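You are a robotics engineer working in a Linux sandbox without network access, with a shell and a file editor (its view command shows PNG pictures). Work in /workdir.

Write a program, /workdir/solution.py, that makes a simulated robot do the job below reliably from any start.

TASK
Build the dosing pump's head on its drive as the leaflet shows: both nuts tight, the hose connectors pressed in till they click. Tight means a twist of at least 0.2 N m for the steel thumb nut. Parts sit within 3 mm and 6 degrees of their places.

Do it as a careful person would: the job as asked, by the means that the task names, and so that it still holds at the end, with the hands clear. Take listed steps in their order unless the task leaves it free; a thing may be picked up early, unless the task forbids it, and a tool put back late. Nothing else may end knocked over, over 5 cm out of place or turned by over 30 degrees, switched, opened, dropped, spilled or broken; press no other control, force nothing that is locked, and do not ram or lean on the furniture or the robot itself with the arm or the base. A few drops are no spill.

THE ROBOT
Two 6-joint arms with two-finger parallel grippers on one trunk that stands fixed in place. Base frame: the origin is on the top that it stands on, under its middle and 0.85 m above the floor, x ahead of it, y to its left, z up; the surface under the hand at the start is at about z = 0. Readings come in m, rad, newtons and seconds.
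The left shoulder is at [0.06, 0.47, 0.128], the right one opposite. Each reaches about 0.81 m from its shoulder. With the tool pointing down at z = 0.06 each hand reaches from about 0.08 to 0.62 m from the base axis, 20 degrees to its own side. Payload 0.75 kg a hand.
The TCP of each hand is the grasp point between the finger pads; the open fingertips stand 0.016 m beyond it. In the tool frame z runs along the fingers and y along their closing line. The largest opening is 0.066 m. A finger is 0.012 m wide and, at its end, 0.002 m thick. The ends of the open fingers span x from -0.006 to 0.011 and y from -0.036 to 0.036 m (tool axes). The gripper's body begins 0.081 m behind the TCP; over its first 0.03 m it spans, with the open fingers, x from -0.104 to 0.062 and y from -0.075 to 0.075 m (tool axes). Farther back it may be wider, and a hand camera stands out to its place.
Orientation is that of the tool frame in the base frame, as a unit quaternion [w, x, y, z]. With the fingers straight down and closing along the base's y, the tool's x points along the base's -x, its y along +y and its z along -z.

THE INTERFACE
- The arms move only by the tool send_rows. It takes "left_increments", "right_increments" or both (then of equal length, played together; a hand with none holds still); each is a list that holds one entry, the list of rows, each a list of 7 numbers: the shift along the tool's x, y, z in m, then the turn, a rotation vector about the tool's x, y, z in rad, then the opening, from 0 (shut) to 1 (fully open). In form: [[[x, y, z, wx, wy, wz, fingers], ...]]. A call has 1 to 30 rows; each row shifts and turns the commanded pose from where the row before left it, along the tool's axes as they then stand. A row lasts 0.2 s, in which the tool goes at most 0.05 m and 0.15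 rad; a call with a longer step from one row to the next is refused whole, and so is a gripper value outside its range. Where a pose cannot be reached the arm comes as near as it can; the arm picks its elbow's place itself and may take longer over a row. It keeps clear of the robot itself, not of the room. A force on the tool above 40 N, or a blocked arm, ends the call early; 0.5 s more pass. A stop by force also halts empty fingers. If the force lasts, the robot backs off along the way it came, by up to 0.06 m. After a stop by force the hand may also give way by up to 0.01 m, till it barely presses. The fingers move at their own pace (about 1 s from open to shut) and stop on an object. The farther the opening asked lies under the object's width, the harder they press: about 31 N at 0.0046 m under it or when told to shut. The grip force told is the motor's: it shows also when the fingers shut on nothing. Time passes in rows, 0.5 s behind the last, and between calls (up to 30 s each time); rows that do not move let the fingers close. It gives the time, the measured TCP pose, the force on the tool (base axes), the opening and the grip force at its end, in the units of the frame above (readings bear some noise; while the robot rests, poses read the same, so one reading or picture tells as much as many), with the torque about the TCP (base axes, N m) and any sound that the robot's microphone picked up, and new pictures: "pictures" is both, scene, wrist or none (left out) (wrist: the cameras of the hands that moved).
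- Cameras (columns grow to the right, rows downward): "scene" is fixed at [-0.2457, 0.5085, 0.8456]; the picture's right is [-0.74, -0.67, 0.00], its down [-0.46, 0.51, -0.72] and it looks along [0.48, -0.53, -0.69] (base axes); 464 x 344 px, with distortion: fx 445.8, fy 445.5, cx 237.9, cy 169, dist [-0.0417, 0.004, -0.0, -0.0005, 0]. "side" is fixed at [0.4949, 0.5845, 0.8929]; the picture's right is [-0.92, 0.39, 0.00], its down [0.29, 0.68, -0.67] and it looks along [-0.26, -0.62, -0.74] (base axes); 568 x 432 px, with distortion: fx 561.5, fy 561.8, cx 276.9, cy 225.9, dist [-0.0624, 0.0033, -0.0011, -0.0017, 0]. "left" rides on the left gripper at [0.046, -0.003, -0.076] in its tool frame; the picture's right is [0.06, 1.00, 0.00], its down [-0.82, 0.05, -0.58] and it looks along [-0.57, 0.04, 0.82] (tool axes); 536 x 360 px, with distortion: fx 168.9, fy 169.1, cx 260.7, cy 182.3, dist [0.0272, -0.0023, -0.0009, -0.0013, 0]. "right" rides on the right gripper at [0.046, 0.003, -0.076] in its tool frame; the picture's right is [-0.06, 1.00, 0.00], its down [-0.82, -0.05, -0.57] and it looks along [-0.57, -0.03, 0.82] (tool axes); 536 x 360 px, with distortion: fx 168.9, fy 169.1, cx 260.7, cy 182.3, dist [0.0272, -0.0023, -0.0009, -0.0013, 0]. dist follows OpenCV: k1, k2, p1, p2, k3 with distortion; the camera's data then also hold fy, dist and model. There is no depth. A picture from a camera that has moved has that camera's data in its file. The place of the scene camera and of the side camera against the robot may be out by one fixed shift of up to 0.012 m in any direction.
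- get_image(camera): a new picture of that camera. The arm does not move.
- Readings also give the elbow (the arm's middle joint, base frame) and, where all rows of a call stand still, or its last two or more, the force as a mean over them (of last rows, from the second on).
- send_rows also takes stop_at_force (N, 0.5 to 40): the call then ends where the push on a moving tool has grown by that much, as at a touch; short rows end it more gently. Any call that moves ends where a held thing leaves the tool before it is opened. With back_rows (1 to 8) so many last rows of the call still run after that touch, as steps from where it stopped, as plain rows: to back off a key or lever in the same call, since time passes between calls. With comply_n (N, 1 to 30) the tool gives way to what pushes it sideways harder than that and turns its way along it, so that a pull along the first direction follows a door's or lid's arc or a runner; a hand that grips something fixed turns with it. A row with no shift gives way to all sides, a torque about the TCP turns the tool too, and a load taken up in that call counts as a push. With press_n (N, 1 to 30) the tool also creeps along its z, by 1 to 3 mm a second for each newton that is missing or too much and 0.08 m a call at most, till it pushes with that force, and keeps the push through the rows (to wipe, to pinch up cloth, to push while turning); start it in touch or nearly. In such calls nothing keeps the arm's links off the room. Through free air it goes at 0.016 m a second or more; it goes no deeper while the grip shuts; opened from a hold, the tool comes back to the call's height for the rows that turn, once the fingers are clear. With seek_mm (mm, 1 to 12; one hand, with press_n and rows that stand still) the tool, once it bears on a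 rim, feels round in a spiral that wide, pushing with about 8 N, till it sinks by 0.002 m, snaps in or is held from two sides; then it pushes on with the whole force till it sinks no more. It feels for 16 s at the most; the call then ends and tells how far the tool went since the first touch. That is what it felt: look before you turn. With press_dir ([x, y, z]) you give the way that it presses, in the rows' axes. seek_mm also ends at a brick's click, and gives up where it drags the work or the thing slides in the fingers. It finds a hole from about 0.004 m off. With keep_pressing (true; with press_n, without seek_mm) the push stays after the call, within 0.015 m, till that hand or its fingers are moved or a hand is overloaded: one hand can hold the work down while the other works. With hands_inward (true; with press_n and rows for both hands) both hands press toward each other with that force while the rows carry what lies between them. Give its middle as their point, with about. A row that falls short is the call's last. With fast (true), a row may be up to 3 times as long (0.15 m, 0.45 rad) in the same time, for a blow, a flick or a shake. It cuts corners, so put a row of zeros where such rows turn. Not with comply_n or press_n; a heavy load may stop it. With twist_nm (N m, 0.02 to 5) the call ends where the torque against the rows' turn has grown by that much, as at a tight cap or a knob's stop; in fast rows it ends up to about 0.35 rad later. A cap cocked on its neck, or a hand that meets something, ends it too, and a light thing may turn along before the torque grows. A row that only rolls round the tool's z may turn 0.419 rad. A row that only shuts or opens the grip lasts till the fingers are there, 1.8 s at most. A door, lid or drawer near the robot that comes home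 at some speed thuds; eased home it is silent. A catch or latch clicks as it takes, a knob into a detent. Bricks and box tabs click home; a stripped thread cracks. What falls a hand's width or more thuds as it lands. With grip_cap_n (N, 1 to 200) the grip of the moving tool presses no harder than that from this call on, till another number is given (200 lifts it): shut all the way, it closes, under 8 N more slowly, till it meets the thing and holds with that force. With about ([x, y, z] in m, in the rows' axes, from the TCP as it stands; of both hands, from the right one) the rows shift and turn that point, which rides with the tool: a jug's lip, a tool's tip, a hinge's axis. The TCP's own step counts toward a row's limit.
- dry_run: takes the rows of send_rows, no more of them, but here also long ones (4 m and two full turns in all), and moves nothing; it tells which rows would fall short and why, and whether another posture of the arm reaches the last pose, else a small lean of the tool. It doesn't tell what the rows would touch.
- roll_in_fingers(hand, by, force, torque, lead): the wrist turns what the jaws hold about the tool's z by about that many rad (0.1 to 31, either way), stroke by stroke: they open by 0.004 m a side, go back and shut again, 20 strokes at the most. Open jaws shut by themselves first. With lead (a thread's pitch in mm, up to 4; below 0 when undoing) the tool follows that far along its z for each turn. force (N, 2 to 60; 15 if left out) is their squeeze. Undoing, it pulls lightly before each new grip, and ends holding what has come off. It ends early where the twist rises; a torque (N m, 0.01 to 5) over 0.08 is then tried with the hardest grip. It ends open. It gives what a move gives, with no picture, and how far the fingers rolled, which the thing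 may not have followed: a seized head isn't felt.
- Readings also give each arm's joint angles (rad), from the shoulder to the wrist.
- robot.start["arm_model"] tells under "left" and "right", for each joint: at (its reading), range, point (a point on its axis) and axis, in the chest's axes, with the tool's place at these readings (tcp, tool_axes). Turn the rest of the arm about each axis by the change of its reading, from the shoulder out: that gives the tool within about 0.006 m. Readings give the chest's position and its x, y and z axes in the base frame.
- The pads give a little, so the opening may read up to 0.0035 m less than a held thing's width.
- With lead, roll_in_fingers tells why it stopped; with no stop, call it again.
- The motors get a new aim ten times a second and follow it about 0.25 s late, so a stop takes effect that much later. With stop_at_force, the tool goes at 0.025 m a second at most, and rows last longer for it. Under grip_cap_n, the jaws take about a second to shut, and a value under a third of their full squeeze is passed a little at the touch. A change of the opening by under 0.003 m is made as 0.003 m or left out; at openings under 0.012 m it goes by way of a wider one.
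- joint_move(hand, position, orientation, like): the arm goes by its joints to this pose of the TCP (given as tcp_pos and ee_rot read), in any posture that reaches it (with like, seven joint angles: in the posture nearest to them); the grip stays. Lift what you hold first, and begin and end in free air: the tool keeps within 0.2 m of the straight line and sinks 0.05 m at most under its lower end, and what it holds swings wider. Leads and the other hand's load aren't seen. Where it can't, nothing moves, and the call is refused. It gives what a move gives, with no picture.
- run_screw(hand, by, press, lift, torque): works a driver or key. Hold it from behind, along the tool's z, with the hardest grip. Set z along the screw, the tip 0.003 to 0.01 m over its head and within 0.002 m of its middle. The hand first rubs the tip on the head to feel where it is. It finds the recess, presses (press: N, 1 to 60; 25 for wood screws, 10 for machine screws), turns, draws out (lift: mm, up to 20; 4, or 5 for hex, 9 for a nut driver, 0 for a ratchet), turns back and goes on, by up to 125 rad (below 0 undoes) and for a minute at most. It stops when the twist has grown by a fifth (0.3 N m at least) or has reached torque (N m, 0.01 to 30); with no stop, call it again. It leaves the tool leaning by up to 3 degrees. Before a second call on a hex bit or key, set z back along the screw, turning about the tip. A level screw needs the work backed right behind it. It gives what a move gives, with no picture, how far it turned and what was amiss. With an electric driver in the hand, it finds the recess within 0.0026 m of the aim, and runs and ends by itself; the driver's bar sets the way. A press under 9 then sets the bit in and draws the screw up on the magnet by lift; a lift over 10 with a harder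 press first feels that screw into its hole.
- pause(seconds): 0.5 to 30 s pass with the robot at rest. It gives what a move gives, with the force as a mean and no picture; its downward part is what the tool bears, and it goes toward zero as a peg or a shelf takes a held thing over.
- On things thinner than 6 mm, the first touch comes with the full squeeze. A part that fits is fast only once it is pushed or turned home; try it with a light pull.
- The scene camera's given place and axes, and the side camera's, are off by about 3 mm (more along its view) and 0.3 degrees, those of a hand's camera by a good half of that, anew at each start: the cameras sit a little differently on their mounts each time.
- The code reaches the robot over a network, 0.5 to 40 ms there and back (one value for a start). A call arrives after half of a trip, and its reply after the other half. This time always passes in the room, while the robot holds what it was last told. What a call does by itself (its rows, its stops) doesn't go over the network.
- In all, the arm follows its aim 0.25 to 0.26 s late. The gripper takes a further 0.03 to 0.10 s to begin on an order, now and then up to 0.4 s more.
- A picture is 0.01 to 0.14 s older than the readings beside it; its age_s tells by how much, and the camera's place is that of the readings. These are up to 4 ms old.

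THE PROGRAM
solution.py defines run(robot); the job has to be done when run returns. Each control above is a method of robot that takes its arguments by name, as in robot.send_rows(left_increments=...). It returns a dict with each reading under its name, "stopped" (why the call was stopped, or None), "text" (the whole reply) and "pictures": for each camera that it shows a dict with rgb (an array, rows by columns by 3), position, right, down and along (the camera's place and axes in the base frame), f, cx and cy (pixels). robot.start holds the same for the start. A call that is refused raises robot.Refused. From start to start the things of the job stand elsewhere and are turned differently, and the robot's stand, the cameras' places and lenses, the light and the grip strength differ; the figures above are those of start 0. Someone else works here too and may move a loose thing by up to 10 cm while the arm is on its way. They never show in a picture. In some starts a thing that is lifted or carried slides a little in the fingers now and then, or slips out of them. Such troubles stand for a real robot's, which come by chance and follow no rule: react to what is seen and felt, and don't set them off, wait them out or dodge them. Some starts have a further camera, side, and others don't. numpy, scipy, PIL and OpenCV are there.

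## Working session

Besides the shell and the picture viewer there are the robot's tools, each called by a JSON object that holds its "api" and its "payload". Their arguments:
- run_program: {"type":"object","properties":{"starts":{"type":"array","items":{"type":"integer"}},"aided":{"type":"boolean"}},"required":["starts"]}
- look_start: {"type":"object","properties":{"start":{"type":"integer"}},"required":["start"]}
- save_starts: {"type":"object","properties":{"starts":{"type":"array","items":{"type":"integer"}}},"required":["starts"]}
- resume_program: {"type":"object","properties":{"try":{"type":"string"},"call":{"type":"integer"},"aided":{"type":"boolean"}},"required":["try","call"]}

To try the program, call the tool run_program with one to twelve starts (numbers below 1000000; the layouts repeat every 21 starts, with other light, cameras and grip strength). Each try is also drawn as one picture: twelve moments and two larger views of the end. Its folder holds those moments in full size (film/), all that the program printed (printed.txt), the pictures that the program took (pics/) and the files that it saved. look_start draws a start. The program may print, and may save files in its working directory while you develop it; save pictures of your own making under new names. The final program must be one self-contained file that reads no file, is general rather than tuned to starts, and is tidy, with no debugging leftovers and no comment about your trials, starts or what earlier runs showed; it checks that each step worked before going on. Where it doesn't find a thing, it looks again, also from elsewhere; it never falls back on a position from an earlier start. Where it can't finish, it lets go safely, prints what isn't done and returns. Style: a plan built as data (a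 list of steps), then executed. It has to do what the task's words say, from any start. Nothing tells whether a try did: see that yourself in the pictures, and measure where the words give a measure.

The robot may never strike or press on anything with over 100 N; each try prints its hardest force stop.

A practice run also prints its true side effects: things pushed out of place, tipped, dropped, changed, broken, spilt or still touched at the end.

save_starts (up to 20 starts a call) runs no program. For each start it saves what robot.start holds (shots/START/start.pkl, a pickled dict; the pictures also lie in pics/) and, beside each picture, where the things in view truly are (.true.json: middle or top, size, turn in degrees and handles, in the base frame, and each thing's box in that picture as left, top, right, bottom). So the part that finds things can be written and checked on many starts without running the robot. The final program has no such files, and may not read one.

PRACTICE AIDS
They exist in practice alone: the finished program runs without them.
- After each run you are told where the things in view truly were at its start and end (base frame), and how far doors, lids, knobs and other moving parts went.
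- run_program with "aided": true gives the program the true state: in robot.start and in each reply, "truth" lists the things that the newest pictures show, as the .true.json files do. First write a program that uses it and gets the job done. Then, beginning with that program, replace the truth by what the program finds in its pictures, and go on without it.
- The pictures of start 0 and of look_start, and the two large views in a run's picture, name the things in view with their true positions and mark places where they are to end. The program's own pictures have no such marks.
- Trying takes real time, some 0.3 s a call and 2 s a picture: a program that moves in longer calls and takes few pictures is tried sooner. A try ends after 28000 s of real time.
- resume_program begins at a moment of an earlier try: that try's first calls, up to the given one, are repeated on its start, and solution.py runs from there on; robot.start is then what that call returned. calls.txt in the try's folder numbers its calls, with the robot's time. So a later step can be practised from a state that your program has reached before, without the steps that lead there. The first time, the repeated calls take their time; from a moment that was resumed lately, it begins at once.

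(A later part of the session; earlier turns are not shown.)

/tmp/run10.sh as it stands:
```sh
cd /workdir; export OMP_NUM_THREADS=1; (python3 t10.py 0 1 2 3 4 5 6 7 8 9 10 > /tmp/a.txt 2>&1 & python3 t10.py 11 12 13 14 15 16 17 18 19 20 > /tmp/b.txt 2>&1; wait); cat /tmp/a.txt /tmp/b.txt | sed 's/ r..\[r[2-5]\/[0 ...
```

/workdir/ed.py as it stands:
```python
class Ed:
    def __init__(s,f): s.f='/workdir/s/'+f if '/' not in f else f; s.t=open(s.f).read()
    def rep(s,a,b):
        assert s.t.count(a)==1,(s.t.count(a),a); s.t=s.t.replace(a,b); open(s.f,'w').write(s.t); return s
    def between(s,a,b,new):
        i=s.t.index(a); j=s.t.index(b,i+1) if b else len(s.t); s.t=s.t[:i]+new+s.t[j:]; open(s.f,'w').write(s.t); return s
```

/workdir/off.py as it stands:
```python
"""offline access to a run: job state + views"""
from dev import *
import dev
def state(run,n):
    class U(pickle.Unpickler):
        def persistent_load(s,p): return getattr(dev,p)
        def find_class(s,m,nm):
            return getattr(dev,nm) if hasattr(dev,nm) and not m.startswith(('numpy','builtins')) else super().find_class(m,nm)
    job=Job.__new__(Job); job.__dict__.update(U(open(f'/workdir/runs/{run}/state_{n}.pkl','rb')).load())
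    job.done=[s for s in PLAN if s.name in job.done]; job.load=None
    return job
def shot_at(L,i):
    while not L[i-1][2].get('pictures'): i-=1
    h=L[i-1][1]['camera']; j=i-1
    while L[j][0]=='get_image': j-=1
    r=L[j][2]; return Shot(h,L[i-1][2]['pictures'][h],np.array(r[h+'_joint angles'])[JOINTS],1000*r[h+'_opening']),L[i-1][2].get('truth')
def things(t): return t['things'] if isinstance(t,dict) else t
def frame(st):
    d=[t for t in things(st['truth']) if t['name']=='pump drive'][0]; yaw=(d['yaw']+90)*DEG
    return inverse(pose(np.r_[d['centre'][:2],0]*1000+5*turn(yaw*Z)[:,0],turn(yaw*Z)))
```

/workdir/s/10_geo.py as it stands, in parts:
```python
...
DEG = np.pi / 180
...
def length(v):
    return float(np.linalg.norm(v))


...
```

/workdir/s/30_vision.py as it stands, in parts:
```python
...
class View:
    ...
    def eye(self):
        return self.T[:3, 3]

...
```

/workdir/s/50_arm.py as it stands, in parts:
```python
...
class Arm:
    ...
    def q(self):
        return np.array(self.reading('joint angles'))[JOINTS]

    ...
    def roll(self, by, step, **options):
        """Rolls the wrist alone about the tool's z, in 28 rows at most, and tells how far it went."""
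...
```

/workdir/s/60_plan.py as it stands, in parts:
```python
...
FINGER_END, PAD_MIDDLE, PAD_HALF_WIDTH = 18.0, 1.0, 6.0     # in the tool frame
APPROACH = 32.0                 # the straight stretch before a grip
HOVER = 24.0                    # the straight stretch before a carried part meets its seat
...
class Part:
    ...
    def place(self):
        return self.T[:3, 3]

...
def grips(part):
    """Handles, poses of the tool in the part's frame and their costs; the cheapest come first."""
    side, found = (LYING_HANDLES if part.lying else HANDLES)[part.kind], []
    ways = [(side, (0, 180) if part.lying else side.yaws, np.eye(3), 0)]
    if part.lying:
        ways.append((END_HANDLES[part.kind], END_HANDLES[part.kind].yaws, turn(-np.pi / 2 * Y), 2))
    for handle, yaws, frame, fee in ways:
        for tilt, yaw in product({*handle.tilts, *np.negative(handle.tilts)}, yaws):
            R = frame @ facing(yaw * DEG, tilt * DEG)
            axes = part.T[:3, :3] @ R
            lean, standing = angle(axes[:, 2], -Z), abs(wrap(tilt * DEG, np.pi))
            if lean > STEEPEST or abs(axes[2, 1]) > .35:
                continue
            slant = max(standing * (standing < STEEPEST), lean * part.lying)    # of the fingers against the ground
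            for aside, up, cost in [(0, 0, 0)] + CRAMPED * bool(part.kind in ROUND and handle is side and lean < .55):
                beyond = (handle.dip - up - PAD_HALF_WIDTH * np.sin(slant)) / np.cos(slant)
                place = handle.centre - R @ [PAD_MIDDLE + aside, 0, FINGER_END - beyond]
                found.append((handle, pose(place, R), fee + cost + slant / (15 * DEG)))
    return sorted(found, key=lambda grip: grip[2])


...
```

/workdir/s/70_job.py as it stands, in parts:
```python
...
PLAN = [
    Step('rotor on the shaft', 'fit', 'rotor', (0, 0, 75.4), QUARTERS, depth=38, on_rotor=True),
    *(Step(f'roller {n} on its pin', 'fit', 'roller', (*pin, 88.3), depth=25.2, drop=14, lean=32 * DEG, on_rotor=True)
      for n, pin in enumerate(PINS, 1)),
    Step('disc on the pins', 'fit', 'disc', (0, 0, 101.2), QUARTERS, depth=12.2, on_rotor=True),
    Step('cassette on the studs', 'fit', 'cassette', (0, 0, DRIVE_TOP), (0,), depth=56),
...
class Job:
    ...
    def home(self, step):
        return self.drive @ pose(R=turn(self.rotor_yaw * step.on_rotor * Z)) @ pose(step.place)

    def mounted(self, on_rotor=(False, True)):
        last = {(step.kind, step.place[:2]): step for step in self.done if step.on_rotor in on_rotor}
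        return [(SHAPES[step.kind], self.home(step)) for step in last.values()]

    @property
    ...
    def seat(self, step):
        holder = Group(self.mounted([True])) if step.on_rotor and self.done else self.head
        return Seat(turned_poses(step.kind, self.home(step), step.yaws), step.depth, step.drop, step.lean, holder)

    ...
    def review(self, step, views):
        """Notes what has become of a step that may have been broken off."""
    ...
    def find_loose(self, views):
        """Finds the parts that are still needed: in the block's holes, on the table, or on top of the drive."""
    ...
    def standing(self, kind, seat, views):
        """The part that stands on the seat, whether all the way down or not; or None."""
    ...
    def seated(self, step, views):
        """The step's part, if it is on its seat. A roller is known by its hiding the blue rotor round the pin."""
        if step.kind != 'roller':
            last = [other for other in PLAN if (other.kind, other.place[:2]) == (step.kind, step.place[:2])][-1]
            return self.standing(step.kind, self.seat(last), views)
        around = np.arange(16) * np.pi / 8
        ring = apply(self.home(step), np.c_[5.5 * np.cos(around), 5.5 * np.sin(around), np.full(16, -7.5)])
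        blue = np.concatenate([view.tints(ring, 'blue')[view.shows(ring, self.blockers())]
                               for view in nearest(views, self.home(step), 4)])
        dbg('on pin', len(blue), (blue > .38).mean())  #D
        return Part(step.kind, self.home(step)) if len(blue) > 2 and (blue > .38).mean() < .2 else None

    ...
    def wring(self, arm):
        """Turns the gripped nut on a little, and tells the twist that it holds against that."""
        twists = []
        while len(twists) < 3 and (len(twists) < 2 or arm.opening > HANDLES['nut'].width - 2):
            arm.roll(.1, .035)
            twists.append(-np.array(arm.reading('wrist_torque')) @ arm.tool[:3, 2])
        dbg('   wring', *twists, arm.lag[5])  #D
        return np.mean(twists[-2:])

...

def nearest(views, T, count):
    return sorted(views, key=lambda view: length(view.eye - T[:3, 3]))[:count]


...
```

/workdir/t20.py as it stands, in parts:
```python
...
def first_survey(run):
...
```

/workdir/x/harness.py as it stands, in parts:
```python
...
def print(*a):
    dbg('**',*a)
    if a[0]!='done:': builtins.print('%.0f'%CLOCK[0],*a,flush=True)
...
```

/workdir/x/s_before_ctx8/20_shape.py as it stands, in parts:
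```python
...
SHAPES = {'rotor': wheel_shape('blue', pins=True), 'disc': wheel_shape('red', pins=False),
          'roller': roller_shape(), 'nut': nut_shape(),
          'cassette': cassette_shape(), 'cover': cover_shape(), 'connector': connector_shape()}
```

```bash
cd /workdir; python3 - <<'E'
from ed import Ed
e=Ed('70_job.py')
e.rep('''        last = {(step.kind, step.place[:2]): step for step in self.done if step.on_rotor in on_rotor}
        return [(SHAPES[step.kind], self.home(step)) for step in last.values()]
''','''        """The parts that are in their final places."""
        return [(SHAPES[step.kind], self.home(step)) for step in self.done
                if step.on_rotor in on_rotor and step is final(step)]
''')
e.rep('''            last = [other for other in PLAN if (other.kind, other.place[:2]) == (step.kind, step.place[:2])][-1]
            return self.standing(step.kind, self.seat(last), views)''','''            return self.standing(step.kind, self.seat(final(step)), views)''')
e.rep('''def nearest(views''','''def final(step):
    """The last step that deals with the same part."""
    return [other for other in PLAN if (other.kind, other.place[:2]) == (step.kind, step.place[:2])][-1]


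def nearest(views''')
e.rep("arm.roll(.1, .035)","arm.roll(.14, .04)")
E
cat > t21.py <<'E'
"""offline: find_loose on cached first surveys"""
from t20 import *
KIND={'pump rotor': 'rotor', 'rotor disc': 'disc', 'pump roller': 'roller', 'steel thumb nut': 'nut', 'tube cassette': 'cassette', 'pump cover': 'cover', 'hose connector': 'connector'}
for run in sys.argv[1:]:
    views,tr,fixed=first_survey(run); job=Job.__new__(Job); job.__dict__.update(loose=[],refuted=[],done=[],drive=np.eye(4),rotor_yaw=0.,load=None,leaflet=fixed[-1][1])
    t0=time.process_time(); job.review(PLAN[0],views); job.find_loose(views); out=[]
    for t in tr:
        if t['name'] not in KIND: continue
        m=[q for q in job.loose if q.kind==KIND[t['name']] and length((q.place-t['p'])[:2])<16]
        if not m: out.append('MISSED %s %s'%(t['name'],t['p'].round()))
        elif abs(m[0].tilt/DEG-t['tilt'])>8 and t['name']!='pump roller' or m[0].merit<.72: out.append('%s %.2f tilt %d/%d'%(m[0].kind,m[0].merit,t['tilt'],m[0].tilt/DEG))
    print(run[-2:],'%.0fs'%(time.process_time()-t0),len(job.loose),out,flush=True)
E
export OMP_NUM_THREADS=1; (python3 t21.py 024_start{22,23,24,26,27,31} 023_start8 > /tmp/a.txt 2>&1 & python3 t21.py 024_start{32,35,36,38,39,41} 023_start13 > /tmp/b.txt 2>&1; wait); cat /tmp/a.txt /tmp/b.txt
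```

```text
22 10s 12 []
23 10s 12 ['cover 0.70 tilt 0/0']
24 16s 12 ['nut 0.68 tilt 90/90']
26 11s 12 ['roller 0.72 tilt 90/90']
27 10s 12 ['rotor 0.67 tilt 0/0']
31 10s 12 ['cassette 0.67 tilt 0/0', 'cover 0.68 tilt 7/7']
t8 13s 12 []
32 10s 12 []
35 19s 12 ['roller 0.72 tilt 90/89', 'nut 0.65 tilt 90/90']
36 9s 12 []
38 9s 12 []
39 10s 12 []
41 10s 12 []
13 14s 12 ['connector 0.69 tilt 91/90']
```

```bash
bash /tmp/run10.sh
```

```text
0:(12s)(13s) rol[r8/0](11s) cas[r5/35] cov[l4/22] nut[r3/0] nut[r2/0] con[r8/48,r4/0](10s) con[r7/20,r7/48,r4/0](7s)
1: cas[l5/35] cov[r3/12] nut[r3/7] nut[r2/0] con[r4/8,r7/45,r4/0](12s) con[r5/8,r7/45,r4/0](6s)
2: cas[l7/35] cov[r3/12] nut[r3/0] nut[r3/7] con[r10/48,r4/0](7s) con[r9/15,r7/45,r4/0](5s)
3: rol[l5/15] cas[l6/35] cov[r4/22] nut[r2/0] nut[r7/45,r2/0] con[r3/0,r7/48,r4/0](13s) con[r7/10,r7/48,r4/0](7s)
4: cas[l6/35] cov[r4/22] nut[r3/0] nut[r9/30,r2/0] con[r10/48,r4/0](9s) con[r4/0,r7/45,r4/0](6s)
5:(9s)(10s) rol[r7/30](18s) rol[r6/0,r7/45,r3/0](8s) cas[r5/35] cov[l4/22] nut[r2/0] nut[r3/7] con[r3/0,r7/48,r4/0](10s) con[r6/10,r7/45,r4/0](4s)
6: rol[l5/30] cas[l6/35] cov[r4/22] nut[r2/0] nut[r5/30,r2/0](5s) con[r5/15,r7/45,r4/0](11s) con[r6/10,r7/45,r4/0](6s)
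7: rol[l5/15] cas[l1/0,r6/12] cov[l5/22] nut[r2/0] nut[r5/7] con[r9/45,r4/0](8s) con[r5/0,r7/45,r4/0](6s)
8: cas[l7/35] cov[r3/12] nut[r3/0] nut[r6/42,r2/0] con[r6/0,r7/45,r4/0](13s) con[r7/10,r7/45,r4/0](6s)
9: cas[l6/35] cov[r2/0] nut[r3/0] nut[r4/7] con[r4/0,r7/45,r4/0](12s) con[r9/8,r7/48,r4/0](7s)
10: cas[r5/28] cov[r3/12] nut[r3/0] nut[r3/7] con[r3/0,r7/48,r4/0](13s) con[r5/8,r7/45,r4/0](6s)
11: cas[l5/35] cov[r4/22] nut[r3/7] nut[r2/0] con[r4/0,r7/45,r4/0](12s) con[r4/8,r7/45,r4/0](6s)
12: cas[l5/28] cov[l4/22] nut[r5/15] nut[r3/0] con[r4/8,r7/45,r4/0](13s) con[r4/30,r7/48,r4/0](8s)
13: cas[l6/35] cov[r3/12] nut[r2/0] nut[r2/0] con[r7/48,r4/0](9s) con[r4/0,r7/45,r4/0](5s)
14: rol[r6/0](16s) rol[l5/15] rol[r4/0,r7/45,r3/0](9s) cas[l6/35] cov[r3/22] nut[r3/0] nut[r7/45,r2/0] con[r3/0,r7/48,r4/0](11s) con[r4/0,r7/45,r4/0](6s)
15: cas[l6/35] cov[r4/22] nut[r3/0] nut[r2/0] con[r7/48,r4/0](8s) con[r4/0,r7/45,r4/0](6s)
16: cas[l1/0,l6/35] cov[r3/0] nut[r2/0] nut[r2/0] con[r8/48,r4/0](8s) con[r4/0,r7/45,r4/0](6s)
17: rol[l4/15] cas[l5/35] cov[r4/22] nut[r3/0] nut[r3/0] con[r4/8,r7/48,r4/0](12s) con[r7/45,r7/48,r4/0](7s)
18: cas[l6/35] cov[r2/0] nut[r4/7] nut[r3/0,r7/45,r2/0](4s) con[r7/45,r4/0](8s) con[r4/0,r7/45,r4/0](6s)
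19: cas[l6/35] cov[l5/30] nut[r2/0] nut[r3/7] con[r3/0,r7/48,r4/0](13s) con[r6/30,r7/48,r4/0](9s)
20: cas[l6/35] cov[r4/22] nut[r2/0] nut[r2/0] con[r8/48,r4/0](9s) con[r5/0,r7/48,r4/0](7s)
```

```bash
cd /workdir; python3 - <<'E'
from ed import Ed
e=Ed('60_plan.py')
e.rep('''            for aside, up, cost in''','''            end_on = part.lying and abs(R[2] @ SIGHT) > .87                     # as the camera would see it
            for aside, up, cost in''')
e.rep("fee + cost + slant / (15 * DEG)))","fee + cost + end_on + slant / (15 * DEG)))")
e.rep('''APPROACH = 32.0 ''','''SIGHT = np.array([-.44, 0, .9])                             # from the camera to the pads
APPROACH = 32.0 ''')
E
python3 build.py dev SETBACKS=3
```

```text
2118 lines
```

{"api": "run_program", "payload": {"starts": [42,44,45,46,47,48,49,51,53,56,58,60], "aided": true}}

```text
start 42: the program ran to its end; ended at 479 s after 350 calls; force stops 4, the hardest at 40 N; side effects: none; picture: runs/026_start42/film.png
truly, at the start (base frame, m): pump drive middle [0.323, -0.087, 0.067], turned -90.0 degrees; pump rotor middle [0.369, -0.229, 0.025], turned -45.0 degrees; pump roller middle [0.301, 0.029, 0.017], turned -4.0 degrees; pump roller middle [0.385, 0.016, 0.017], turned -99.0 degrees; pump roller middle [0.487, -0.305, 0.009], turned 10.0 degrees; pump roller middle [0.488, -0.27, 0.009], turned -25.0 degrees; rotor disc middle [0.391, -0.339, 0.013], turned 145.0 degrees; tube cassette middle [0.355, 0.113, 0.038], turned -90.0 degrees; pump cover middle [0.177, 0.149, 0.021], turned 30.0 degrees; steel thumb nut middle [0.199, 0.011, 0.016], turned -22.0 degrees; hose connector middle [0.274, -0.198, 0.015], turned -74.0 degrees; steel thumb nut middle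 [0.282, -0.273, 0.016], turned -180.0 degrees; hose connector middle [0.265, -0.463, 0.007], turned 175.0 degrees; water bottle cap middle [0.52, 0.49, 0.164], turned -85.0 degrees; small beaker middle [0.39, 0.495, 0.034], turned -120.0 degrees; lab beaker middle [0.38, 0.39, 0.048], turned -70.0 degrees
truly, at the end (base frame, m): pump drive middle [0.323, -0.087, 0.067], turned -90.0 degrees; pump rotor middle [0.328, -0.087, 0.088], turned -91.0 degrees; pump roller middle [0.349, -0.088, 0.089], turned -98.0 degrees; pump roller middle [0.329, -0.067, 0.089], turned -90.0 degrees; pump roller middle [0.328, -0.108, 0.089], turned 13.0 degrees; pump roller middle [0.308, -0.087, 0.089], turned -114.0 degrees; rotor disc middle [0.328, -0.087, 0.102], turned 179.0 degrees; tube cassette middle [0.328, 0.123, 0.038], turned -87.0 degrees; pump cover middle [0.177, 0.149, 0.02], turned 30.0 degrees; steel thumb nut middle [0.199, 0.011, 0.016], turned -22.0 degrees; hose connector middle [0.274, -0.198, 0.015], turned -74.0 degrees; steel thumb nut middle [0.282, -0.273, 0.016], turned -180.0 degrees; hose connector middle [0.265, -0.463, 0.007], turned 175.0 degrees; tube stopper middle [0.221, 0.457, 0.107], turned -93.0 degrees; tube stopper middle [0.222, 0.481, 0.107], turned -90.0 degrees; tube stopper middle [0.222, 0.507, 0.107], turned -90.0 degrees
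223 setback: the right arm was stopped (stopped in row 5 (right hand): the force on the tool passed its limit at 40 N (the readings are from after the stop); the commanded pose is now the measured one)
303 setback: the right arm was stopped (stopped in row 5 (right hand): the force on the tool passed its limit at 40 N (the readings are from after the stop); the commanded pose is now the measured one)
383 setback: the right arm was stopped (stopped in row 3 (right hand): the force on the tool passed its limit at 40 N (the readings are from after the stop); the commanded pose is now the measured one)
467 setback: the right arm was stopped (stopped in row 4 (right hand): the force on the tool passed its limit at 40 N (the readings are from after the stop); the commanded pose is now the measured one)
475 given up: the right arm was stopped (stopped in row 4 (right hand): the force on the tool passed its limit at 40 N (the readings are from after the stop); the commanded pose is now the measured one)
475 not done: cassette on the studs
475 not done: cover on the studs
475 not done: nut 1 on its stud
475 not done: nut 1 tight
475 not done: nut 2 on its stud
475 not done: nut 2 tight
475 not done: connector 1 pressed in
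475 not done: connector 2 pressed in
sim 479 real 813 in calls 485 pictures 147 cpu 154

start 44: the program ran to its end; ended at 703 s after 617 calls; force stops 0; side effects: none; picture: runs/026_start44/film.png
truly, at the start (base frame, m): pump drive middle [0.325, -0.09, 0.067], turned -90.0 degrees; pump rotor middle [0.38, -0.235, 0.025], turned -90.0 degrees; pump roller middle [0.434, -0.163, 0.017], turned -44.0 degrees; pump roller middle [0.466, -0.208, 0.009], turned -37.0 degrees; pump roller middle [0.357, -0.355, 0.017], turned -176.0 degrees; pump roller middle [0.455, -0.126, 0.009], turned 95.0 degrees; rotor disc middle [0.436, -0.344, 0.012], turned 13.0 degrees; tube cassette middle [0.336, 0.206, 0.038], turned 179.0 degrees; pump cover middle [0.193, 0.035, 0.021], turned -84.0 degrees; steel thumb nut middle [0.166, -0.309, 0.008], turned -170.0 degrees; hose connector middle [0.275, -0.382, 0.015], turned -95.0 degrees; steel thumb nut middle [0.269, -0.194, 0.016], turned -180.0 degrees; hose connector middle [0.22, -0.165, 0.015], turned -124.0 degrees; water bottle cap middle [0.52, 0.49, 0.164], turned -85.0 degrees; small beaker middle [0.39, 0.495, 0.034], turned -120.0 degrees; lab beaker middle [0.38, 0.39, 0.048], turned -70.0 degrees
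truly, at the end (base frame, m): pump drive middle [0.324, -0.091, 0.067], turned -90.0 degrees; pump rotor middle [0.329, -0.091, 0.088], turned -90.0 degrees; pump roller middle [0.35, -0.091, 0.089], turned -8.0 degrees; pump roller middle [0.329, -0.07, 0.089], turned -103.0 degrees; pump roller middle [0.309, -0.091, 0.089], turned 162.0 degrees; pump roller middle [0.329, -0.112, 0.089], turned 100.0 degrees; rotor disc middle [0.329, -0.091, 0.102], turned 90.0 degrees; tube cassette middle [0.321, -0.091, 0.1], turned -90.0 degrees; pump cover middle [0.33, -0.091, 0.122], turned -90.0 degrees; steel thumb nut middle [0.33, -0.042, 0.123], turned 160.0 degrees; hose connector middle [0.277, -0.137, 0.117], turned -99.0 degrees; steel thumb nut middle [0.329, -0.14, 0.123], turned 68.0 degrees; hose connector middle [0.277, -0.045, 0.117], turned -112.0 degrees; tube stopper middle [0.22, 0.459, 0.107], turned -96.0 degrees; tube stopper middle [0.222, 0.483, 0.107], turned -90.0 degrees; glass test tube middle [0.247, 0.429, 0.055], turned -90.0 degrees
sim 703 real 1461 in calls 1245 pictures 227 cpu 82

start 45: the program ran to its end; ended at 888 s after 675 calls; force stops 0; side effects: none; picture: runs/026_start45/film.png
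truly, at the start (base frame, m): pump drive middle [0.325, -0.09, 0.067], turned -90.0 degrees; pump rotor middle [0.442, -0.171, 0.024], turned -1.0 degrees; pump roller middle [0.464, -0.303, 0.009], turned -64.0 degrees; pump roller middle [0.365, 0.011, 0.017], turned -68.0 degrees; pump roller middle [0.467, -0.261, 0.009], turned 99.0 degrees; pump roller middle [0.317, -0.205, 0.017], turned 108.0 degrees; rotor disc middle [0.377, -0.356, 0.013], turned 76.0 degrees; tube cassette middle [0.4, 0.13, 0.038], turned -91.0 degrees; pump cover middle [0.17, 0.094, 0.02], turned 34.0 degrees; steel thumb nut middle [0.161, -0.12, 0.008], turned 160.0 degrees; hose connector middle [0.269, 0.017, 0.015], turned 113.0 degrees; steel thumb nut middle [0.305, -0.423, 0.013], turned -173.0 degrees; hose connector middle [0.231, -0.227, 0.015], turned -30.0 degrees; water bottle cap middle [0.52, 0.49, 0.164], turned -85.0 degrees; small beaker middle [0.39, 0.495, 0.034], turned -120.0 degrees; lab beaker middle [0.38, 0.39, 0.048], turned -70.0 degrees
truly, at the end (base frame, m): pump drive middle [0.324, -0.091, 0.067], turned -90.0 degrees; pump rotor middle [0.329, -0.091, 0.088], turned -95.0 degrees; pump roller middle [0.327, -0.112, 0.089], turned -75.0 degrees; pump roller middle [0.331, -0.071, 0.089], turned -72.0 degrees; pump roller middle [0.349, -0.093, 0.089], turned 31.0 degrees; pump roller middle [0.309, -0.09, 0.089], turned 28.0 degrees; rotor disc middle [0.329, -0.091, 0.102], turned 86.0 degrees; tube cassette middle [0.321, -0.091, 0.1], turned -90.0 degrees; pump cover middle [0.329, -0.092, 0.122], turned 90.0 degrees; steel thumb nut middle [0.329, -0.14, 0.123], turned 80.0 degrees; hose connector middle [0.269, 0.017, 0.015], turned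 113.0 degrees; steel thumb nut middle [0.329, -0.042, 0.123], turned -65.0 degrees; hose connector middle [0.23, -0.228, 0.015], turned -30.0 degrees; tube stopper middle [0.221, 0.457, 0.107], turned -94.0 degrees; tube stopper middle [0.222, 0.481, 0.107], turned -90.0 degrees; tube stopper middle [0.222, 0.507, 0.107], turned -90.0 degrees
674 setback: the right arm was stopped (out of reach)
744 setback: the right arm was stopped (out of reach)
812 setback: the right arm was stopped (out of reach)
881 setback: the right arm was stopped (out of reach)
884 given up: the right arm was stopped (out of reach)
884 not done: connector 1 pressed in
884 not done: connector 2 pressed in
sim 888 real 1726 in calls 1370 pictures 238 cpu 218

start 46: the program ran to its end; ended at 908 s after 789 calls; force stops 0; side effects: none; picture: runs/026_start46/film.png
truly, at the start (base frame, m): pump drive middle [0.325, -0.09, 0.067], turned -90.0 degrees; pump rotor middle [0.408, -0.218, 0.025], turned 14.0 degrees; pump roller middle [0.352, -0.312, 0.017], turned -118.0 degrees; pump roller middle [0.465, -0.059, 0.009], turned 25.0 degrees; pump roller middle [0.32, -0.199, 0.017], turned -160.0 degrees; pump roller middle [0.317, -0.379, 0.017], turned -136.0 degrees; rotor disc middle [0.412, -0.318, 0.013], turned 85.0 degrees; tube cassette middle [0.393, 0.135, 0.038], turned -62.0 degrees; pump cover middle [0.187, 0.14, 0.021], turned 60.0 degrees; steel thumb nut middle [0.165, -0.189, 0.008], turned 145.0 degrees; hose connector middle [0.274, -0.366, 0.015], turned -4.0 degrees; steel thumb nut middle [0.177, -0.031, 0.011], turned 126.0 degrees; hose connector middle [0.271, -0.322, 0.015], turned 25.0 degrees; water bottle cap middle [0.52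, 0.49, 0.164], turned -85.0 degrees; small beaker middle [0.39, 0.495, 0.034], turned -120.0 degrees; lab beaker middle [0.38, 0.39, 0.048], turned -70.0 degrees
truly, at the end (base frame, m): pump drive middle [0.324, -0.093, 0.067], turned -92.0 degrees; pump rotor middle [0.329, -0.093, 0.088], turned 2.0 degrees; pump roller middle [0.329, -0.072, 0.089], turned -110.0 degrees; pump roller middle [0.33, -0.113, 0.089], turned 64.0 degrees; pump roller middle [0.35, -0.092, 0.089], turned -160.0 degrees; rotor disc middle [0.329, -0.093, 0.102], turned 92.0 degrees; tube cassette middle [0.321, -0.093, 0.1], turned -92.0 degrees; pump cover middle [0.329, -0.093, 0.122], turned 88.0 degrees; steel thumb nut middle [0.328, -0.142, 0.123], turned 52.0 degrees; hose connector middle [0.278, -0.046, 0.117], turned 39.0 degrees; steel thumb nut middle [0.331, -0.044, 0.123], turned 25.0 degrees; hose connector middle [0.276, -0.138, 0.117], turned -117.0 degrees; tube stopper middle [0.221, 0.457, 0.107], turned -93.0 degrees; tube stopper middle [0.222, 0.481, 0.107], turned -90.0 degrees; tube stopper middle [0.223, 0.508, 0.107], turned -90.0 degrees; water bottle cap middle [0.52, 0.49, 0.164], turned -85.0 degrees
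208 setback: the cassette does not lie in the fingers as it should
320 setback: the cover is not where it was
sim 908 real 1991 in calls 1647 pictures 308 cpu 157

start 47: the program ran to its end; ended at 1031 s after 844 calls; force stops 3, the hardest at 40 N; side effects: none; picture: runs/026_start47/film.png
truly, at the start (base frame, m): pump drive middle [0.311, -0.076, 0.067], turned -91.0 degrees; pump rotor middle [0.364, -0.221, 0.025], turned -91.0 degrees; pump roller middle [0.41, -0.009, 0.017], turned -144.0 degrees; pump roller middle [0.418, -0.155, 0.017], turned -103.0 degrees; pump roller middle [0.455, -0.282, 0.009], turned -49.0 degrees; pump roller middle [0.429, -0.207, 0.007], turned 75.0 degrees; rotor disc middle [0.319, -0.304, 0.013], turned -163.0 degrees; tube cassette middle [0.376, 0.127, 0.038], turned -108.0 degrees; pump cover middle [0.187, 0.161, 0.021], turned 104.0 degrees; steel thumb nut middle [0.181, -0.19, 0.016], turned -85.0 degrees; hose connector middle [0.1, -0.267, 0.007], turned 162.0 degrees; steel thumb nut middle [0.336, -0.466, 0.008], turned -35.0 degrees; hose connector middle [0.131, -0.27, 0.007], turned -49.0 degrees; water bottle cap middle [0.52, 0.49, 0.164], turned -85.0 degrees; small beaker middle [0.39, 0.495, 0.034], turned -120.0 degrees; lab beaker middle [0.38, 0.39, 0.048], turned -70.0 degrees
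truly, at the end (base frame, m): pump drive middle [0.311, -0.078, 0.067], turned -92.0 degrees; pump rotor middle [0.316, -0.078, 0.088], turned -88.0 degrees; pump roller middle [0.316, -0.058, 0.089], turned -66.0 degrees; pump roller middle [0.337, -0.078, 0.089], turned -81.0 degrees; pump roller middle [0.296, -0.079, 0.089], turned -28.0 degrees; pump roller middle [0.317, -0.099, 0.089], turned -157.0 degrees; rotor disc middle [0.317, -0.078, 0.102], turned -179.0 degrees; tube cassette middle [0.308, -0.077, 0.1], turned -93.0 degrees; pump cover middle [0.316, -0.078, 0.122], turned 88.0 degrees; steel thumb nut middle [0.318, -0.029, 0.123], turned -130.0 degrees; hose connector middle [0.266, -0.03, 0.117], turned 8.0 degrees; steel thumb nut middle [0.314, -0.127, 0.123], turned -69.0 degrees; hose connector middle [0.262, -0.121, 0.117], turned 23.0 degrees; tube stopper middle [0.22, 0.457, 0.107], turned -95.0 degrees; tube stopper middle [0.222, 0.481, 0.107], turned -90.0 degrees; tube stopper middle [0.224, 0.508, 0.107], turned -89.0 degrees
249 setback: the right arm was stopped (stopped in row 3 (right hand): the force on the tool passed its limit at 40 N (the readings are from after the stop); the commanded pose is now the measured one)
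329 setback: the right arm was stopped (stopped in row 4 (right hand): the force on the tool passed its limit at 40 N (the readings are from after the stop); the commanded pose is now the measured one)
407 setback: the right arm was stopped (stopped in row 4 (right hand): the force on the tool passed its limit at 40 N (the readings are from after the stop); the commanded pose is now the measured one)
1025 setback: the connector does not sit in its place
1028 given up: the connector does not sit in its place
1028 not done: connector 2 pressed in
sim 1031 real 2110 in calls 1712 pictures 319 cpu 219

start 48: the program ran to its end; ended at 747 s after 677 calls; force stops 0; side effects: none; picture: runs/026_start48/film.png
truly, at the start (base frame, m): pump drive middle [0.325, -0.09, 0.067], turned -90.0 degrees; pump rotor middle [0.414, -0.231, 0.025], turned 24.0 degrees; pump roller middle [0.459, -0.012, 0.009], turned 14.0 degrees; pump roller middle [0.422, -0.019, 0.017], turned -46.0 degrees; pump roller middle [0.313, -0.375, 0.017], turned -173.0 degrees; pump roller middle [0.389, -0.311, 0.017], turned 30.0 degrees; rotor disc middle [0.426, -0.378, 0.013], turned 59.0 degrees; tube cassette middle [0.373, 0.188, 0.038], turned -104.0 degrees; pump cover middle [0.174, 0.059, 0.02], turned 103.0 degrees; steel thumb nut middle [0.227, -0.236, 0.016], turned 46.0 degrees; hose connector middle [0.218, -0.162, 0.015], turned -112.0 degrees; steel thumb nut middle [0.048, -0.228, 0.008], turned -136.0 degrees; hose connector middle [0.237, -0.418, 0.007], turned -76.0 degrees; water bottle cap middle [0.52, 0.49, 0.164], turned -85.0 degrees; small beaker middle [0.39, 0.495, 0.034], turned -120.0 degrees; lab beaker middle [0.38, 0.39, 0.048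], turned -70.0 degrees
truly, at the end (base frame, m): pump drive middle [0.324, -0.091, 0.067], turned -90.0 degrees; pump rotor middle [0.329, -0.091, 0.088], turned 4.0 degrees; pump roller middle [0.331, -0.111, 0.089], turned 24.0 degrees; pump roller middle [0.309, -0.093, 0.089], turned -65.0 degrees; pump roller middle [0.328, -0.071, 0.089], turned -145.0 degrees; pump roller middle [0.35, -0.09, 0.089], turned 26.0 degrees; rotor disc middle [0.329, -0.091, 0.102], turned 94.0 degrees; tube cassette middle [0.321, -0.092, 0.1], turned -90.0 degrees; pump cover middle [0.329, -0.091, 0.122], turned 90.0 degrees; steel thumb nut middle [0.329, -0.14, 0.123], turned -44.0 degrees; hose connector middle [0.277, -0.046, 0.117], turned 127.0 degrees; steel thumb nut middle [0.33, -0.042, 0.123], turned 173.0 degrees; hose connector middle [0.277, -0.138, 0.117], turned 131.0 degrees; tube stopper middle [0.221, 0.457, 0.107], turned -93.0 degrees; tube stopper middle [0.222, 0.481, 0.107], turned -90.0 degrees; tube stopper middle [0.222, 0.508, 0.107], turned -90.0 degrees
sim 747 real 1624 in calls 1395 pictures 253 cpu 103

start 49: the program ran to its end; ended at 613 s after 470 calls; force stops 0; side effects: none; picture: runs/026_start49/film.png
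truly, at the start (base frame, m): pump drive middle [0.325, -0.09, 0.067], turned -90.0 degrees; pump rotor middle [0.386, -0.246, 0.025], turned -1.0 degrees; pump roller middle [0.476, -0.337, 0.009], turned -118.0 degrees; pump roller middle [0.359, 0.015, 0.017], turned -149.0 degrees; pump roller middle [0.474, -0.275, 0.009], turned -141.0 degrees; pump roller middle [0.306, -0.277, 0.017], turned 102.0 degrees; rotor disc middle [0.404, -0.33, 0.013], turned -3.0 degrees; tube cassette middle [0.377, 0.154, 0.038], turned 153.0 degrees; pump cover middle [0.201, 0.197, 0.021], turned -59.0 degrees; steel thumb nut middle [0.212, -0.202, 0.016], turned 86.0 degrees; hose connector middle [0.202, -0.068, 0.015], turned 106.0 degrees; steel thumb nut middle [0.191, -0.464, 0.008], turned -32.0 degrees; hose connector middle [0.352, -0.382, 0.015], turned -64.0 degrees; water bottle cap middle [0.52, 0.49, 0.164], turned -85.0 degrees; small beaker middle [0.39, 0.495, 0.034], turned -120.0 degrees; lab beaker middle [0.38, 0.39, 0.048], turned -70.0 degrees
truly, at the end (base frame, m): pump drive middle [0.326, -0.092, 0.067], turned -91.0 degrees; pump rotor middle [0.33, -0.091, 0.088], turned -2.0 degrees; pump roller middle [0.31, -0.091, 0.089], turned -118.0 degrees; pump roller middle [0.331, -0.071, 0.089], turned -144.0 degrees; pump roller middle [0.33, -0.112, 0.089], turned -122.0 degrees; pump roller middle [0.351, -0.092, 0.089], turned 69.0 degrees; rotor disc middle [0.331, -0.092, 0.102], turned -2.0 degrees; tube cassette middle [0.322, -0.092, 0.1], turned -91.0 degrees; pump cover middle [0.331, -0.092, 0.122], turned -91.0 degrees; steel thumb nut middle [0.33, -0.141, 0.123], turned 54.0 degrees; hose connector middle [0.202, -0.068, 0.015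], turned 106.0 degrees; steel thumb nut middle [0.191, -0.464, 0.008], turned -32.0 degrees; hose connector middle [0.352, -0.382, 0.015], turned -64.0 degrees; tube stopper middle [0.221, 0.457, 0.107], turned -93.0 degrees; water bottle cap middle [0.52, 0.49, 0.164], turned -85.0 degrees; glass test tube middle [0.247, 0.428, 0.055], turned -90.0 degrees
285 setback: there is no clear way for the hand
479 setback: the right arm was stopped (out of reach)
543 setback: the right arm was stopped (out of reach)
608 setback: the right arm was stopped (out of reach)
611 given up: the right arm was stopped (out of reach)
611 not done: nut 2 on its stud
611 not done: nut 2 tight
611 not done: connector 1 pressed in
611 not done: connector 2 pressed in
sim 613 real 1254 in calls 846 pictures 183 cpu 232

start 51: the program ran to its end; ended at 297 s after 167 calls; force stops 4, the hardest at 42 N; side effects: none; picture: runs/026_start51/film.png
truly, at the start (base frame, m): pump drive middle [0.325, -0.09, 0.067], turned -90.0 degrees; pump rotor middle [0.486, -0.367, 0.017], turned -171.0 degrees; pump roller middle [0.387, -0.196, 0.017], turned 125.0 degrees; pump roller middle [0.487, -0.306, 0.009], turned 89.0 degrees; pump roller middle [0.302, -0.227, 0.017], turned 35.0 degrees; pump roller middle [0.466, -0.138, 0.009], turned -16.0 degrees; rotor disc middle [0.389, -0.251, 0.013], turned -1.0 degrees; tube cassette middle [0.396, 0.116, 0.038], turned -85.0 degrees; pump cover middle [0.251, 0.057, 0.021], turned 17.0 degrees; steel thumb nut middle [0.162, -0.129, 0.008], turned 24.0 degrees; hose connector middle [0.234, -0.032, 0.015], turned 82.0 degrees; steel thumb nut middle [0.223, -0.078, 0.016], turned -3.0 degrees; hose connector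 middle [0.188, -0.212, 0.015], turned 159.0 degrees; water bottle cap middle [0.52, 0.49, 0.164], turned -85.0 degrees; small beaker middle [0.39, 0.495, 0.034], turned -120.0 degrees; lab beaker middle [0.38, 0.39, 0.048], turned -70.0 degrees
truly, at the end (base frame, m): pump drive middle [0.355, -0.158, 0.067], turned -140.0 degrees; pump rotor middle [0.358, -0.162, 0.088], turned 130.0 degrees; pump roller middle [0.367, -0.25, 0.017], turned -113.0 degrees; pump roller middle [0.487, -0.306, 0.009], turned 89.0 degrees; pump roller middle [0.302, -0.227, 0.017], turned 35.0 degrees; pump roller middle [0.466, -0.138, 0.009], turned -16.0 degrees; rotor disc middle [0.394, -0.273, 0.013], turned 14.0 degrees; tube cassette middle [0.396, 0.116, 0.038], turned -85.0 degrees; pump cover middle [0.251, 0.057, 0.021], turned 17.0 degrees; steel thumb nut middle [0.162, -0.129, 0.008], turned 24.0 degrees; hose connector middle [0.234, -0.031, 0.015], turned 82.0 degrees; steel thumb nut middle [0.223, -0.078, 0.016], turned -3.0 degrees; hose connector middle [0.189, -0.212, 0.015], turned 159.0 degrees; water bottle cap middle [0.52, 0.49, 0.164], turned -85.0 degrees; lab beaker middle [0.38, 0.39, 0.048], turned -70.0 degrees; small beaker middle [0.39, 0.495, 0.034], turned -120.0 degrees
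87 setback: the right arm was stopped (stopped in row 8 (right hand): the force on the tool passed its limit at 42 N (the readings are from after the stop); the commanded pose is now the measured one)
154 setback: the right arm was stopped (stopped in row 16 (right hand): the force on the tool passed its limit at 40 N (the readings are from after the stop); the commanded pose is now the measured one)
224 setback: the right arm was stopped (stopped in row 3 (right hand): the force on the tool passed its limit at 40 N (the readings are from after the stop); the commanded pose is now the measured one)
291 setback: the right arm was stopped (stopped in row 3 (right hand): the force on the tool passed its limit at 40 N (the readings are from after the stop); the commanded pose is now the measured one)
294 given up: the right arm was stopped (stopped in row 3 (right hand): the force on the tool passed its limit at 40 N (the readings are from after the stop); the commanded pose is now the measured one)
294 not done: roller 4 on its pin
294 not done: disc on the pins
294 not done: cassette on the studs
294 not done: cover on the studs
294 not done: nut 1 on its stud
294 not done: nut 1 tight
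294 not done: nut 2 on its stud
294 not done: nut 2 tight
294 not done: connector 1 pressed in
294 not done: connector 2 pressed in
sim 297 real 656 in calls 261 pictures 70 cpu 225

start 53: the program ran to its end; ended at 822 s after 653 calls; force stops 1, the hardest at 40 N; side effects: none; picture: runs/026_start53/film.png
truly, at the start (base frame, m): pump drive middle [0.317, -0.078, 0.067], turned -91.0 degrees; pump rotor middle [0.342, -0.289, 0.025], turned -86.0 degrees; pump roller middle [0.343, -0.366, 0.017], turned -26.0 degrees; pump roller middle [0.417, 0.023, 0.017], turned 121.0 degrees; pump roller middle [0.419, -0.27, 0.017], turned 9.0 degrees; pump roller middle [0.367, -0.187, 0.017], turned 150.0 degrees; rotor disc middle [0.426, -0.352, 0.011], turned -34.0 degrees; tube cassette middle [0.353, 0.121, 0.038], turned -91.0 degrees; pump cover middle [0.192, 0.121, 0.021], turned 168.0 degrees; steel thumb nut middle [0.191, 0.041, 0.016], turned 95.0 degrees; hose connector middle [0.254, -0.44, 0.007], turned 51.0 degrees; steel thumb nut middle [0.211, -0.383, 0.016], turned 13.0 degrees; hose connector middle [0.187, -0.302, 0.015], turned -140.0 degrees; pump kit board middle [0.302, -0.078, 0.01], turned -91.0 degrees; pump leaflet middle [0.593, -0.019, 0.133], turned -90.0 degrees; blank tube middle [0.222, 0.377, 0.055], turned -90.0 degrees
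truly, at the end (base frame, m): pump drive middle [0.316, -0.079, 0.067], turned -92.0 degrees; pump rotor middle [0.321, -0.079, 0.088], turned -91.0 degrees; pump roller middle [0.341, -0.08, 0.089], turned -21.0 degrees; pump roller middle [0.3, -0.079, 0.089], turned 85.0 degrees; rotor disc middle [0.321, -0.079, 0.102], turned 0.0 degrees; tube cassette middle [0.313, -0.078, 0.1], turned -92.0 degrees; pump cover middle [0.321, -0.079, 0.122], turned 88.0 degrees; steel thumb nut middle [0.32, -0.128, 0.123], turned 93.0 degrees; hose connector middle [0.248, -0.447, 0.007], turned 134.0 degrees; steel thumb nut middle [0.322, -0.03, 0.123], turned -34.0 degrees; hose connector middle [0.186, -0.303, 0.015], turned -140.0 degrees; tube stopper middle [0.221, 0.457, 0.107], turned -93.0 degrees; tube stopper middle [0.222, 0.481, 0.107], turned -90.0 degrees; tube stopper middle [0.222, 0.507, 0.107], turned -90.0 degrees; water bottle cap middle [0.52, 0.49, 0.164], turned -85.0 degrees; glass test tube middle [0.247, 0.428, 0.055], turned -90.0 degrees
193 setback: the right arm was stopped (stopped in row 4 (right hand): the force on the tool passed its limit at 40 N (the readings are from after the stop); the commanded pose is now the measured one)
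630 setback: the right arm was stopped (out of reach)
717 setback: the right arm was stopped (out of reach)
808 setback: the right arm was stopped (out of reach)
820 given up: the right arm was stopped (out of reach)
820 not done: connector 1 pressed in
820 not done: connector 2 pressed in
sim 822 real 1684 in calls 1341 pictures 240 cpu 179

start 56: the program ran to its end; ended at 1067 s after 887 calls; force stops 0; side effects: none; picture: runs/026_start56/film.png
truly, at the start (base frame, m): pump drive middle [0.331, -0.087, 0.067], turned -90.0 degrees; pump rotor middle [0.388, -0.232, 0.025], turned -90.0 degrees; pump roller middle [0.388, 0.02, 0.017], turned 10.0 degrees; pump roller middle [0.431, -0.017, 0.017], turned 40.0 degrees; pump roller middle [0.304, -0.252, 0.017], turned -160.0 degrees; pump roller middle [0.453, -0.216, 0.007], turned 89.0 degrees; rotor disc middle [0.458, -0.324, 0.01], turned 124.0 degrees; tube cassette middle [0.365, 0.148, 0.038], turned 50.0 degrees; pump cover middle [0.224, 0.162, 0.021], turned 94.0 degrees; steel thumb nut middle [0.299, -0.412, 0.013], turned -176.0 degrees; hose connector middle [0.232, -0.439, 0.007], turned -64.0 degrees; steel thumb nut middle [0.323, -0.462, 0.008], turned -5.0 degrees; hose connector middle [0.208, -0.308, 0.015], turned -139.0 degrees; water bottle cap middle [0.52, 0.49, 0.164], turned -85.0 degrees; small beaker middle [0.39, 0.495, 0.034], turned -120.0 degrees; lab beaker middle [0.38, 0.39, 0.048], turned -70.0 degrees
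truly, at the end (base frame, m): pump drive middle [0.331, -0.089, 0.067], turned -90.0 degrees; pump rotor middle [0.336, -0.089, 0.088], turned -87.0 degrees; pump roller middle [0.315, -0.091, 0.089], turned 36.0 degrees; pump roller middle [0.335, -0.069, 0.089], turned 68.0 degrees; pump roller middle [0.356, -0.088, 0.089], turned -167.0 degrees; pump roller middle [0.337, -0.11, 0.089], turned 117.0 degrees; rotor disc middle [0.336, -0.089, 0.102], turned -176.0 degrees; tube cassette middle [0.328, -0.089, 0.1], turned -90.0 degrees; pump cover middle [0.335, -0.089, 0.122], turned 90.0 degrees; steel thumb nut middle [0.336, -0.04, 0.123], turned -119.0 degrees; hose connector middle [0.284, -0.135, 0.117], turned 38.0 degrees; steel thumb nut middle [0.336, -0.138, 0.123], turned -39.0 degrees; hose connector middle [0.248, -0.341, 0.027], turned 171.0 degrees; tube stopper middle [0.221, 0.457, 0.107], turned -93.0 degrees; tube stopper middle [0.222, 0.482, 0.107], turned -90.0 degrees; tube stopper middle [0.222, 0.509, 0.107], turned -89.0 degrees
781 setback: the connector is not where it was
926 setback: the connector does not sit in its place
960 setback: no connector was found that a hand can bring to its seat
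1056 setback: the connector is not where it was
1062 given up: the connector is not where it was
1062 not done: connector 2 pressed in
sim 1066 real 2302 in calls 1818 pictures 331 cpu 321

start 58: the program ran to its end; ended at 939 s after 758 calls; force stops 0; side effects: none; picture: runs/026_start58/film.png
truly, at the start (base frame, m): pump drive middle [0.331, -0.085, 0.067], turned -91.0 degrees; pump rotor middle [0.417, -0.236, 0.025], turned 145.0 degrees; pump roller middle [0.309, -0.188, 0.017], turned -151.0 degrees; pump roller middle [0.338, -0.32, 0.017], turned 142.0 degrees; pump roller middle [0.436, -0.072, 0.017], turned 95.0 degrees; pump roller middle [0.326, -0.359, 0.017], turned 84.0 degrees; rotor disc middle [0.425, -0.352, 0.013], turned 42.0 degrees; tube cassette middle [0.38, 0.194, 0.038], turned -73.0 degrees; pump cover middle [0.287, 0.045, 0.021], turned -2.0 degrees; steel thumb nut middle [0.165, -0.174, 0.008], turned -63.0 degrees; hose connector middle [0.163, -0.223, 0.007], turned 69.0 degrees; steel thumb nut middle [0.195, -0.358, 0.016], turned 132.0 degrees; hose connector middle [0.196, -0.121, 0.015], turned 126.0 degrees; water bottle cap middle [0.52, 0.49, 0.164], turned -85.0 degrees; small beaker middle [0.39, 0.495, 0.034], turned -120.0 degrees; lab beaker middle [0.38, 0.39, 0.048], turned -70.0 degrees
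truly, at the end (base frame, m): pump drive middle [0.329, -0.086, 0.067], turned -91.0 degrees; pump rotor middle [0.334, -0.086, 0.088], turned -177.0 degrees; pump roller middle [0.314, -0.087, 0.089], turned 127.0 degrees; pump roller middle [0.355, -0.085, 0.089], turned 60.0 degrees; rotor disc middle [0.334, -0.086, 0.102], turned 93.0 degrees; tube cassette middle [0.326, -0.086, 0.1], turned -91.0 degrees; pump cover middle [0.335, -0.087, 0.122], turned -90.0 degrees; steel thumb nut middle [0.334, -0.135, 0.123], turned -111.0 degrees; hose connector middle [0.163, -0.223, 0.007], turned 69.0 degrees; steel thumb nut middle [0.335, -0.037, 0.123], turned 56.0 degrees; hose connector middle [0.281, -0.132, 0.117], turned 39.0 degrees; tube stopper middle [0.221, 0.457, 0.107], turned -94.0 degrees; tube stopper middle [0.222, 0.482, 0.107], turned -90.0 degrees; tube stopper middle [0.222, 0.508, 0.107], turned -90.0 degrees; lab beaker middle [0.38, 0.39, 0.048], turned -70.0 degrees; sample tube middle [0.222, 0.429, 0.055], turned -90.0 degrees
472 setback: the right arm was stopped (stopped in row 4 (right hand): the held thing left the tool; the commanded pose is now the measured one)
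784 setback: the connector is not where it was
857 setback: the connector is not where it was
929 setback: the connector is not where it was
934 given up: the connector is not where it was
934 not done: connector 2 pressed in
sim 939 real 2006 in calls 1567 pictures 282 cpu 289

start 60: the program ran to its end; ended at 902 s after 829 calls; force stops 0; side effects: none; picture: runs/026_start60/film.png
truly, at the start (base frame, m): pump drive middle [0.325, -0.09, 0.067], turned -90.0 degrees; pump rotor middle [0.38, -0.235, 0.025], turned -90.0 degrees; pump roller middle [0.419, -0.13, 0.017], turned 49.0 degrees; pump roller middle [0.47, -0.232, 0.009], turned -34.0 degrees; pump roller middle [0.321, -0.349, 0.017], turned 59.0 degrees; pump roller middle [0.459, -0.354, 0.009], turned 160.0 degrees; rotor disc middle [0.38, -0.33, 0.013], turned -90.0 degrees; tube cassette middle [0.384, 0.211, 0.038], turned -144.0 degrees; pump cover middle [0.223, 0.068, 0.021], turned -178.0 degrees; steel thumb nut middle [0.171, -0.17, 0.013], turned 90.0 degrees; hose connector middle [0.213, -0.252, 0.015], turned -152.0 degrees; steel thumb nut middle [0.225, -0.125, 0.016], turned -2.0 degrees; hose connector middle [0.254, -0.256, 0.015], turned 71.0 degrees; water bottle cap middle [0.52, 0.49, 0.164], turned -85.0 degrees; small beaker middle [0.39, 0.495, 0.034], turned -120.0 degrees; lab beaker middle [0.38, 0.39, 0.048], turned -70.0 degrees
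truly, at the end (base frame, m): pump drive middle [0.325, -0.091, 0.067], turned -91.0 degrees; pump rotor middle [0.33, -0.091, 0.088], turned -87.0 degrees; pump roller middle [0.329, -0.071, 0.089], turned -46.0 degrees; pump roller middle [0.35, -0.09, 0.089], turned -8.0 degrees; pump roller middle [0.309, -0.092, 0.089], turned 18.0 degrees; pump roller middle [0.331, -0.112, 0.089], turned 169.0 degrees; rotor disc middle [0.33, -0.091, 0.102], turned -87.0 degrees; tube cassette middle [0.322, -0.091, 0.1], turned -91.0 degrees; pump cover middle [0.33, -0.091, 0.122], turned 89.0 degrees; steel thumb nut middle [0.33, -0.042, 0.123], turned 9.0 degrees; hose connector middle [0.277, -0.136, 0.117], turned -114.0 degrees; steel thumb nut middle [0.329, -0.14, 0.123], turned -5.0 degrees; hose connector middle [0.278, -0.044, 0.117], turned -127.0 degrees; tube stopper middle [0.22, 0.459, 0.107], turned -96.0 degrees; tube stopper middle [0.222, 0.483, 0.107], turned -90.0 degrees; tube stopper middle [0.223, 0.511, 0.107], turned -88.0 degrees
sim 902 real 1950 in calls 1704 pictures 292 cpu 106
```

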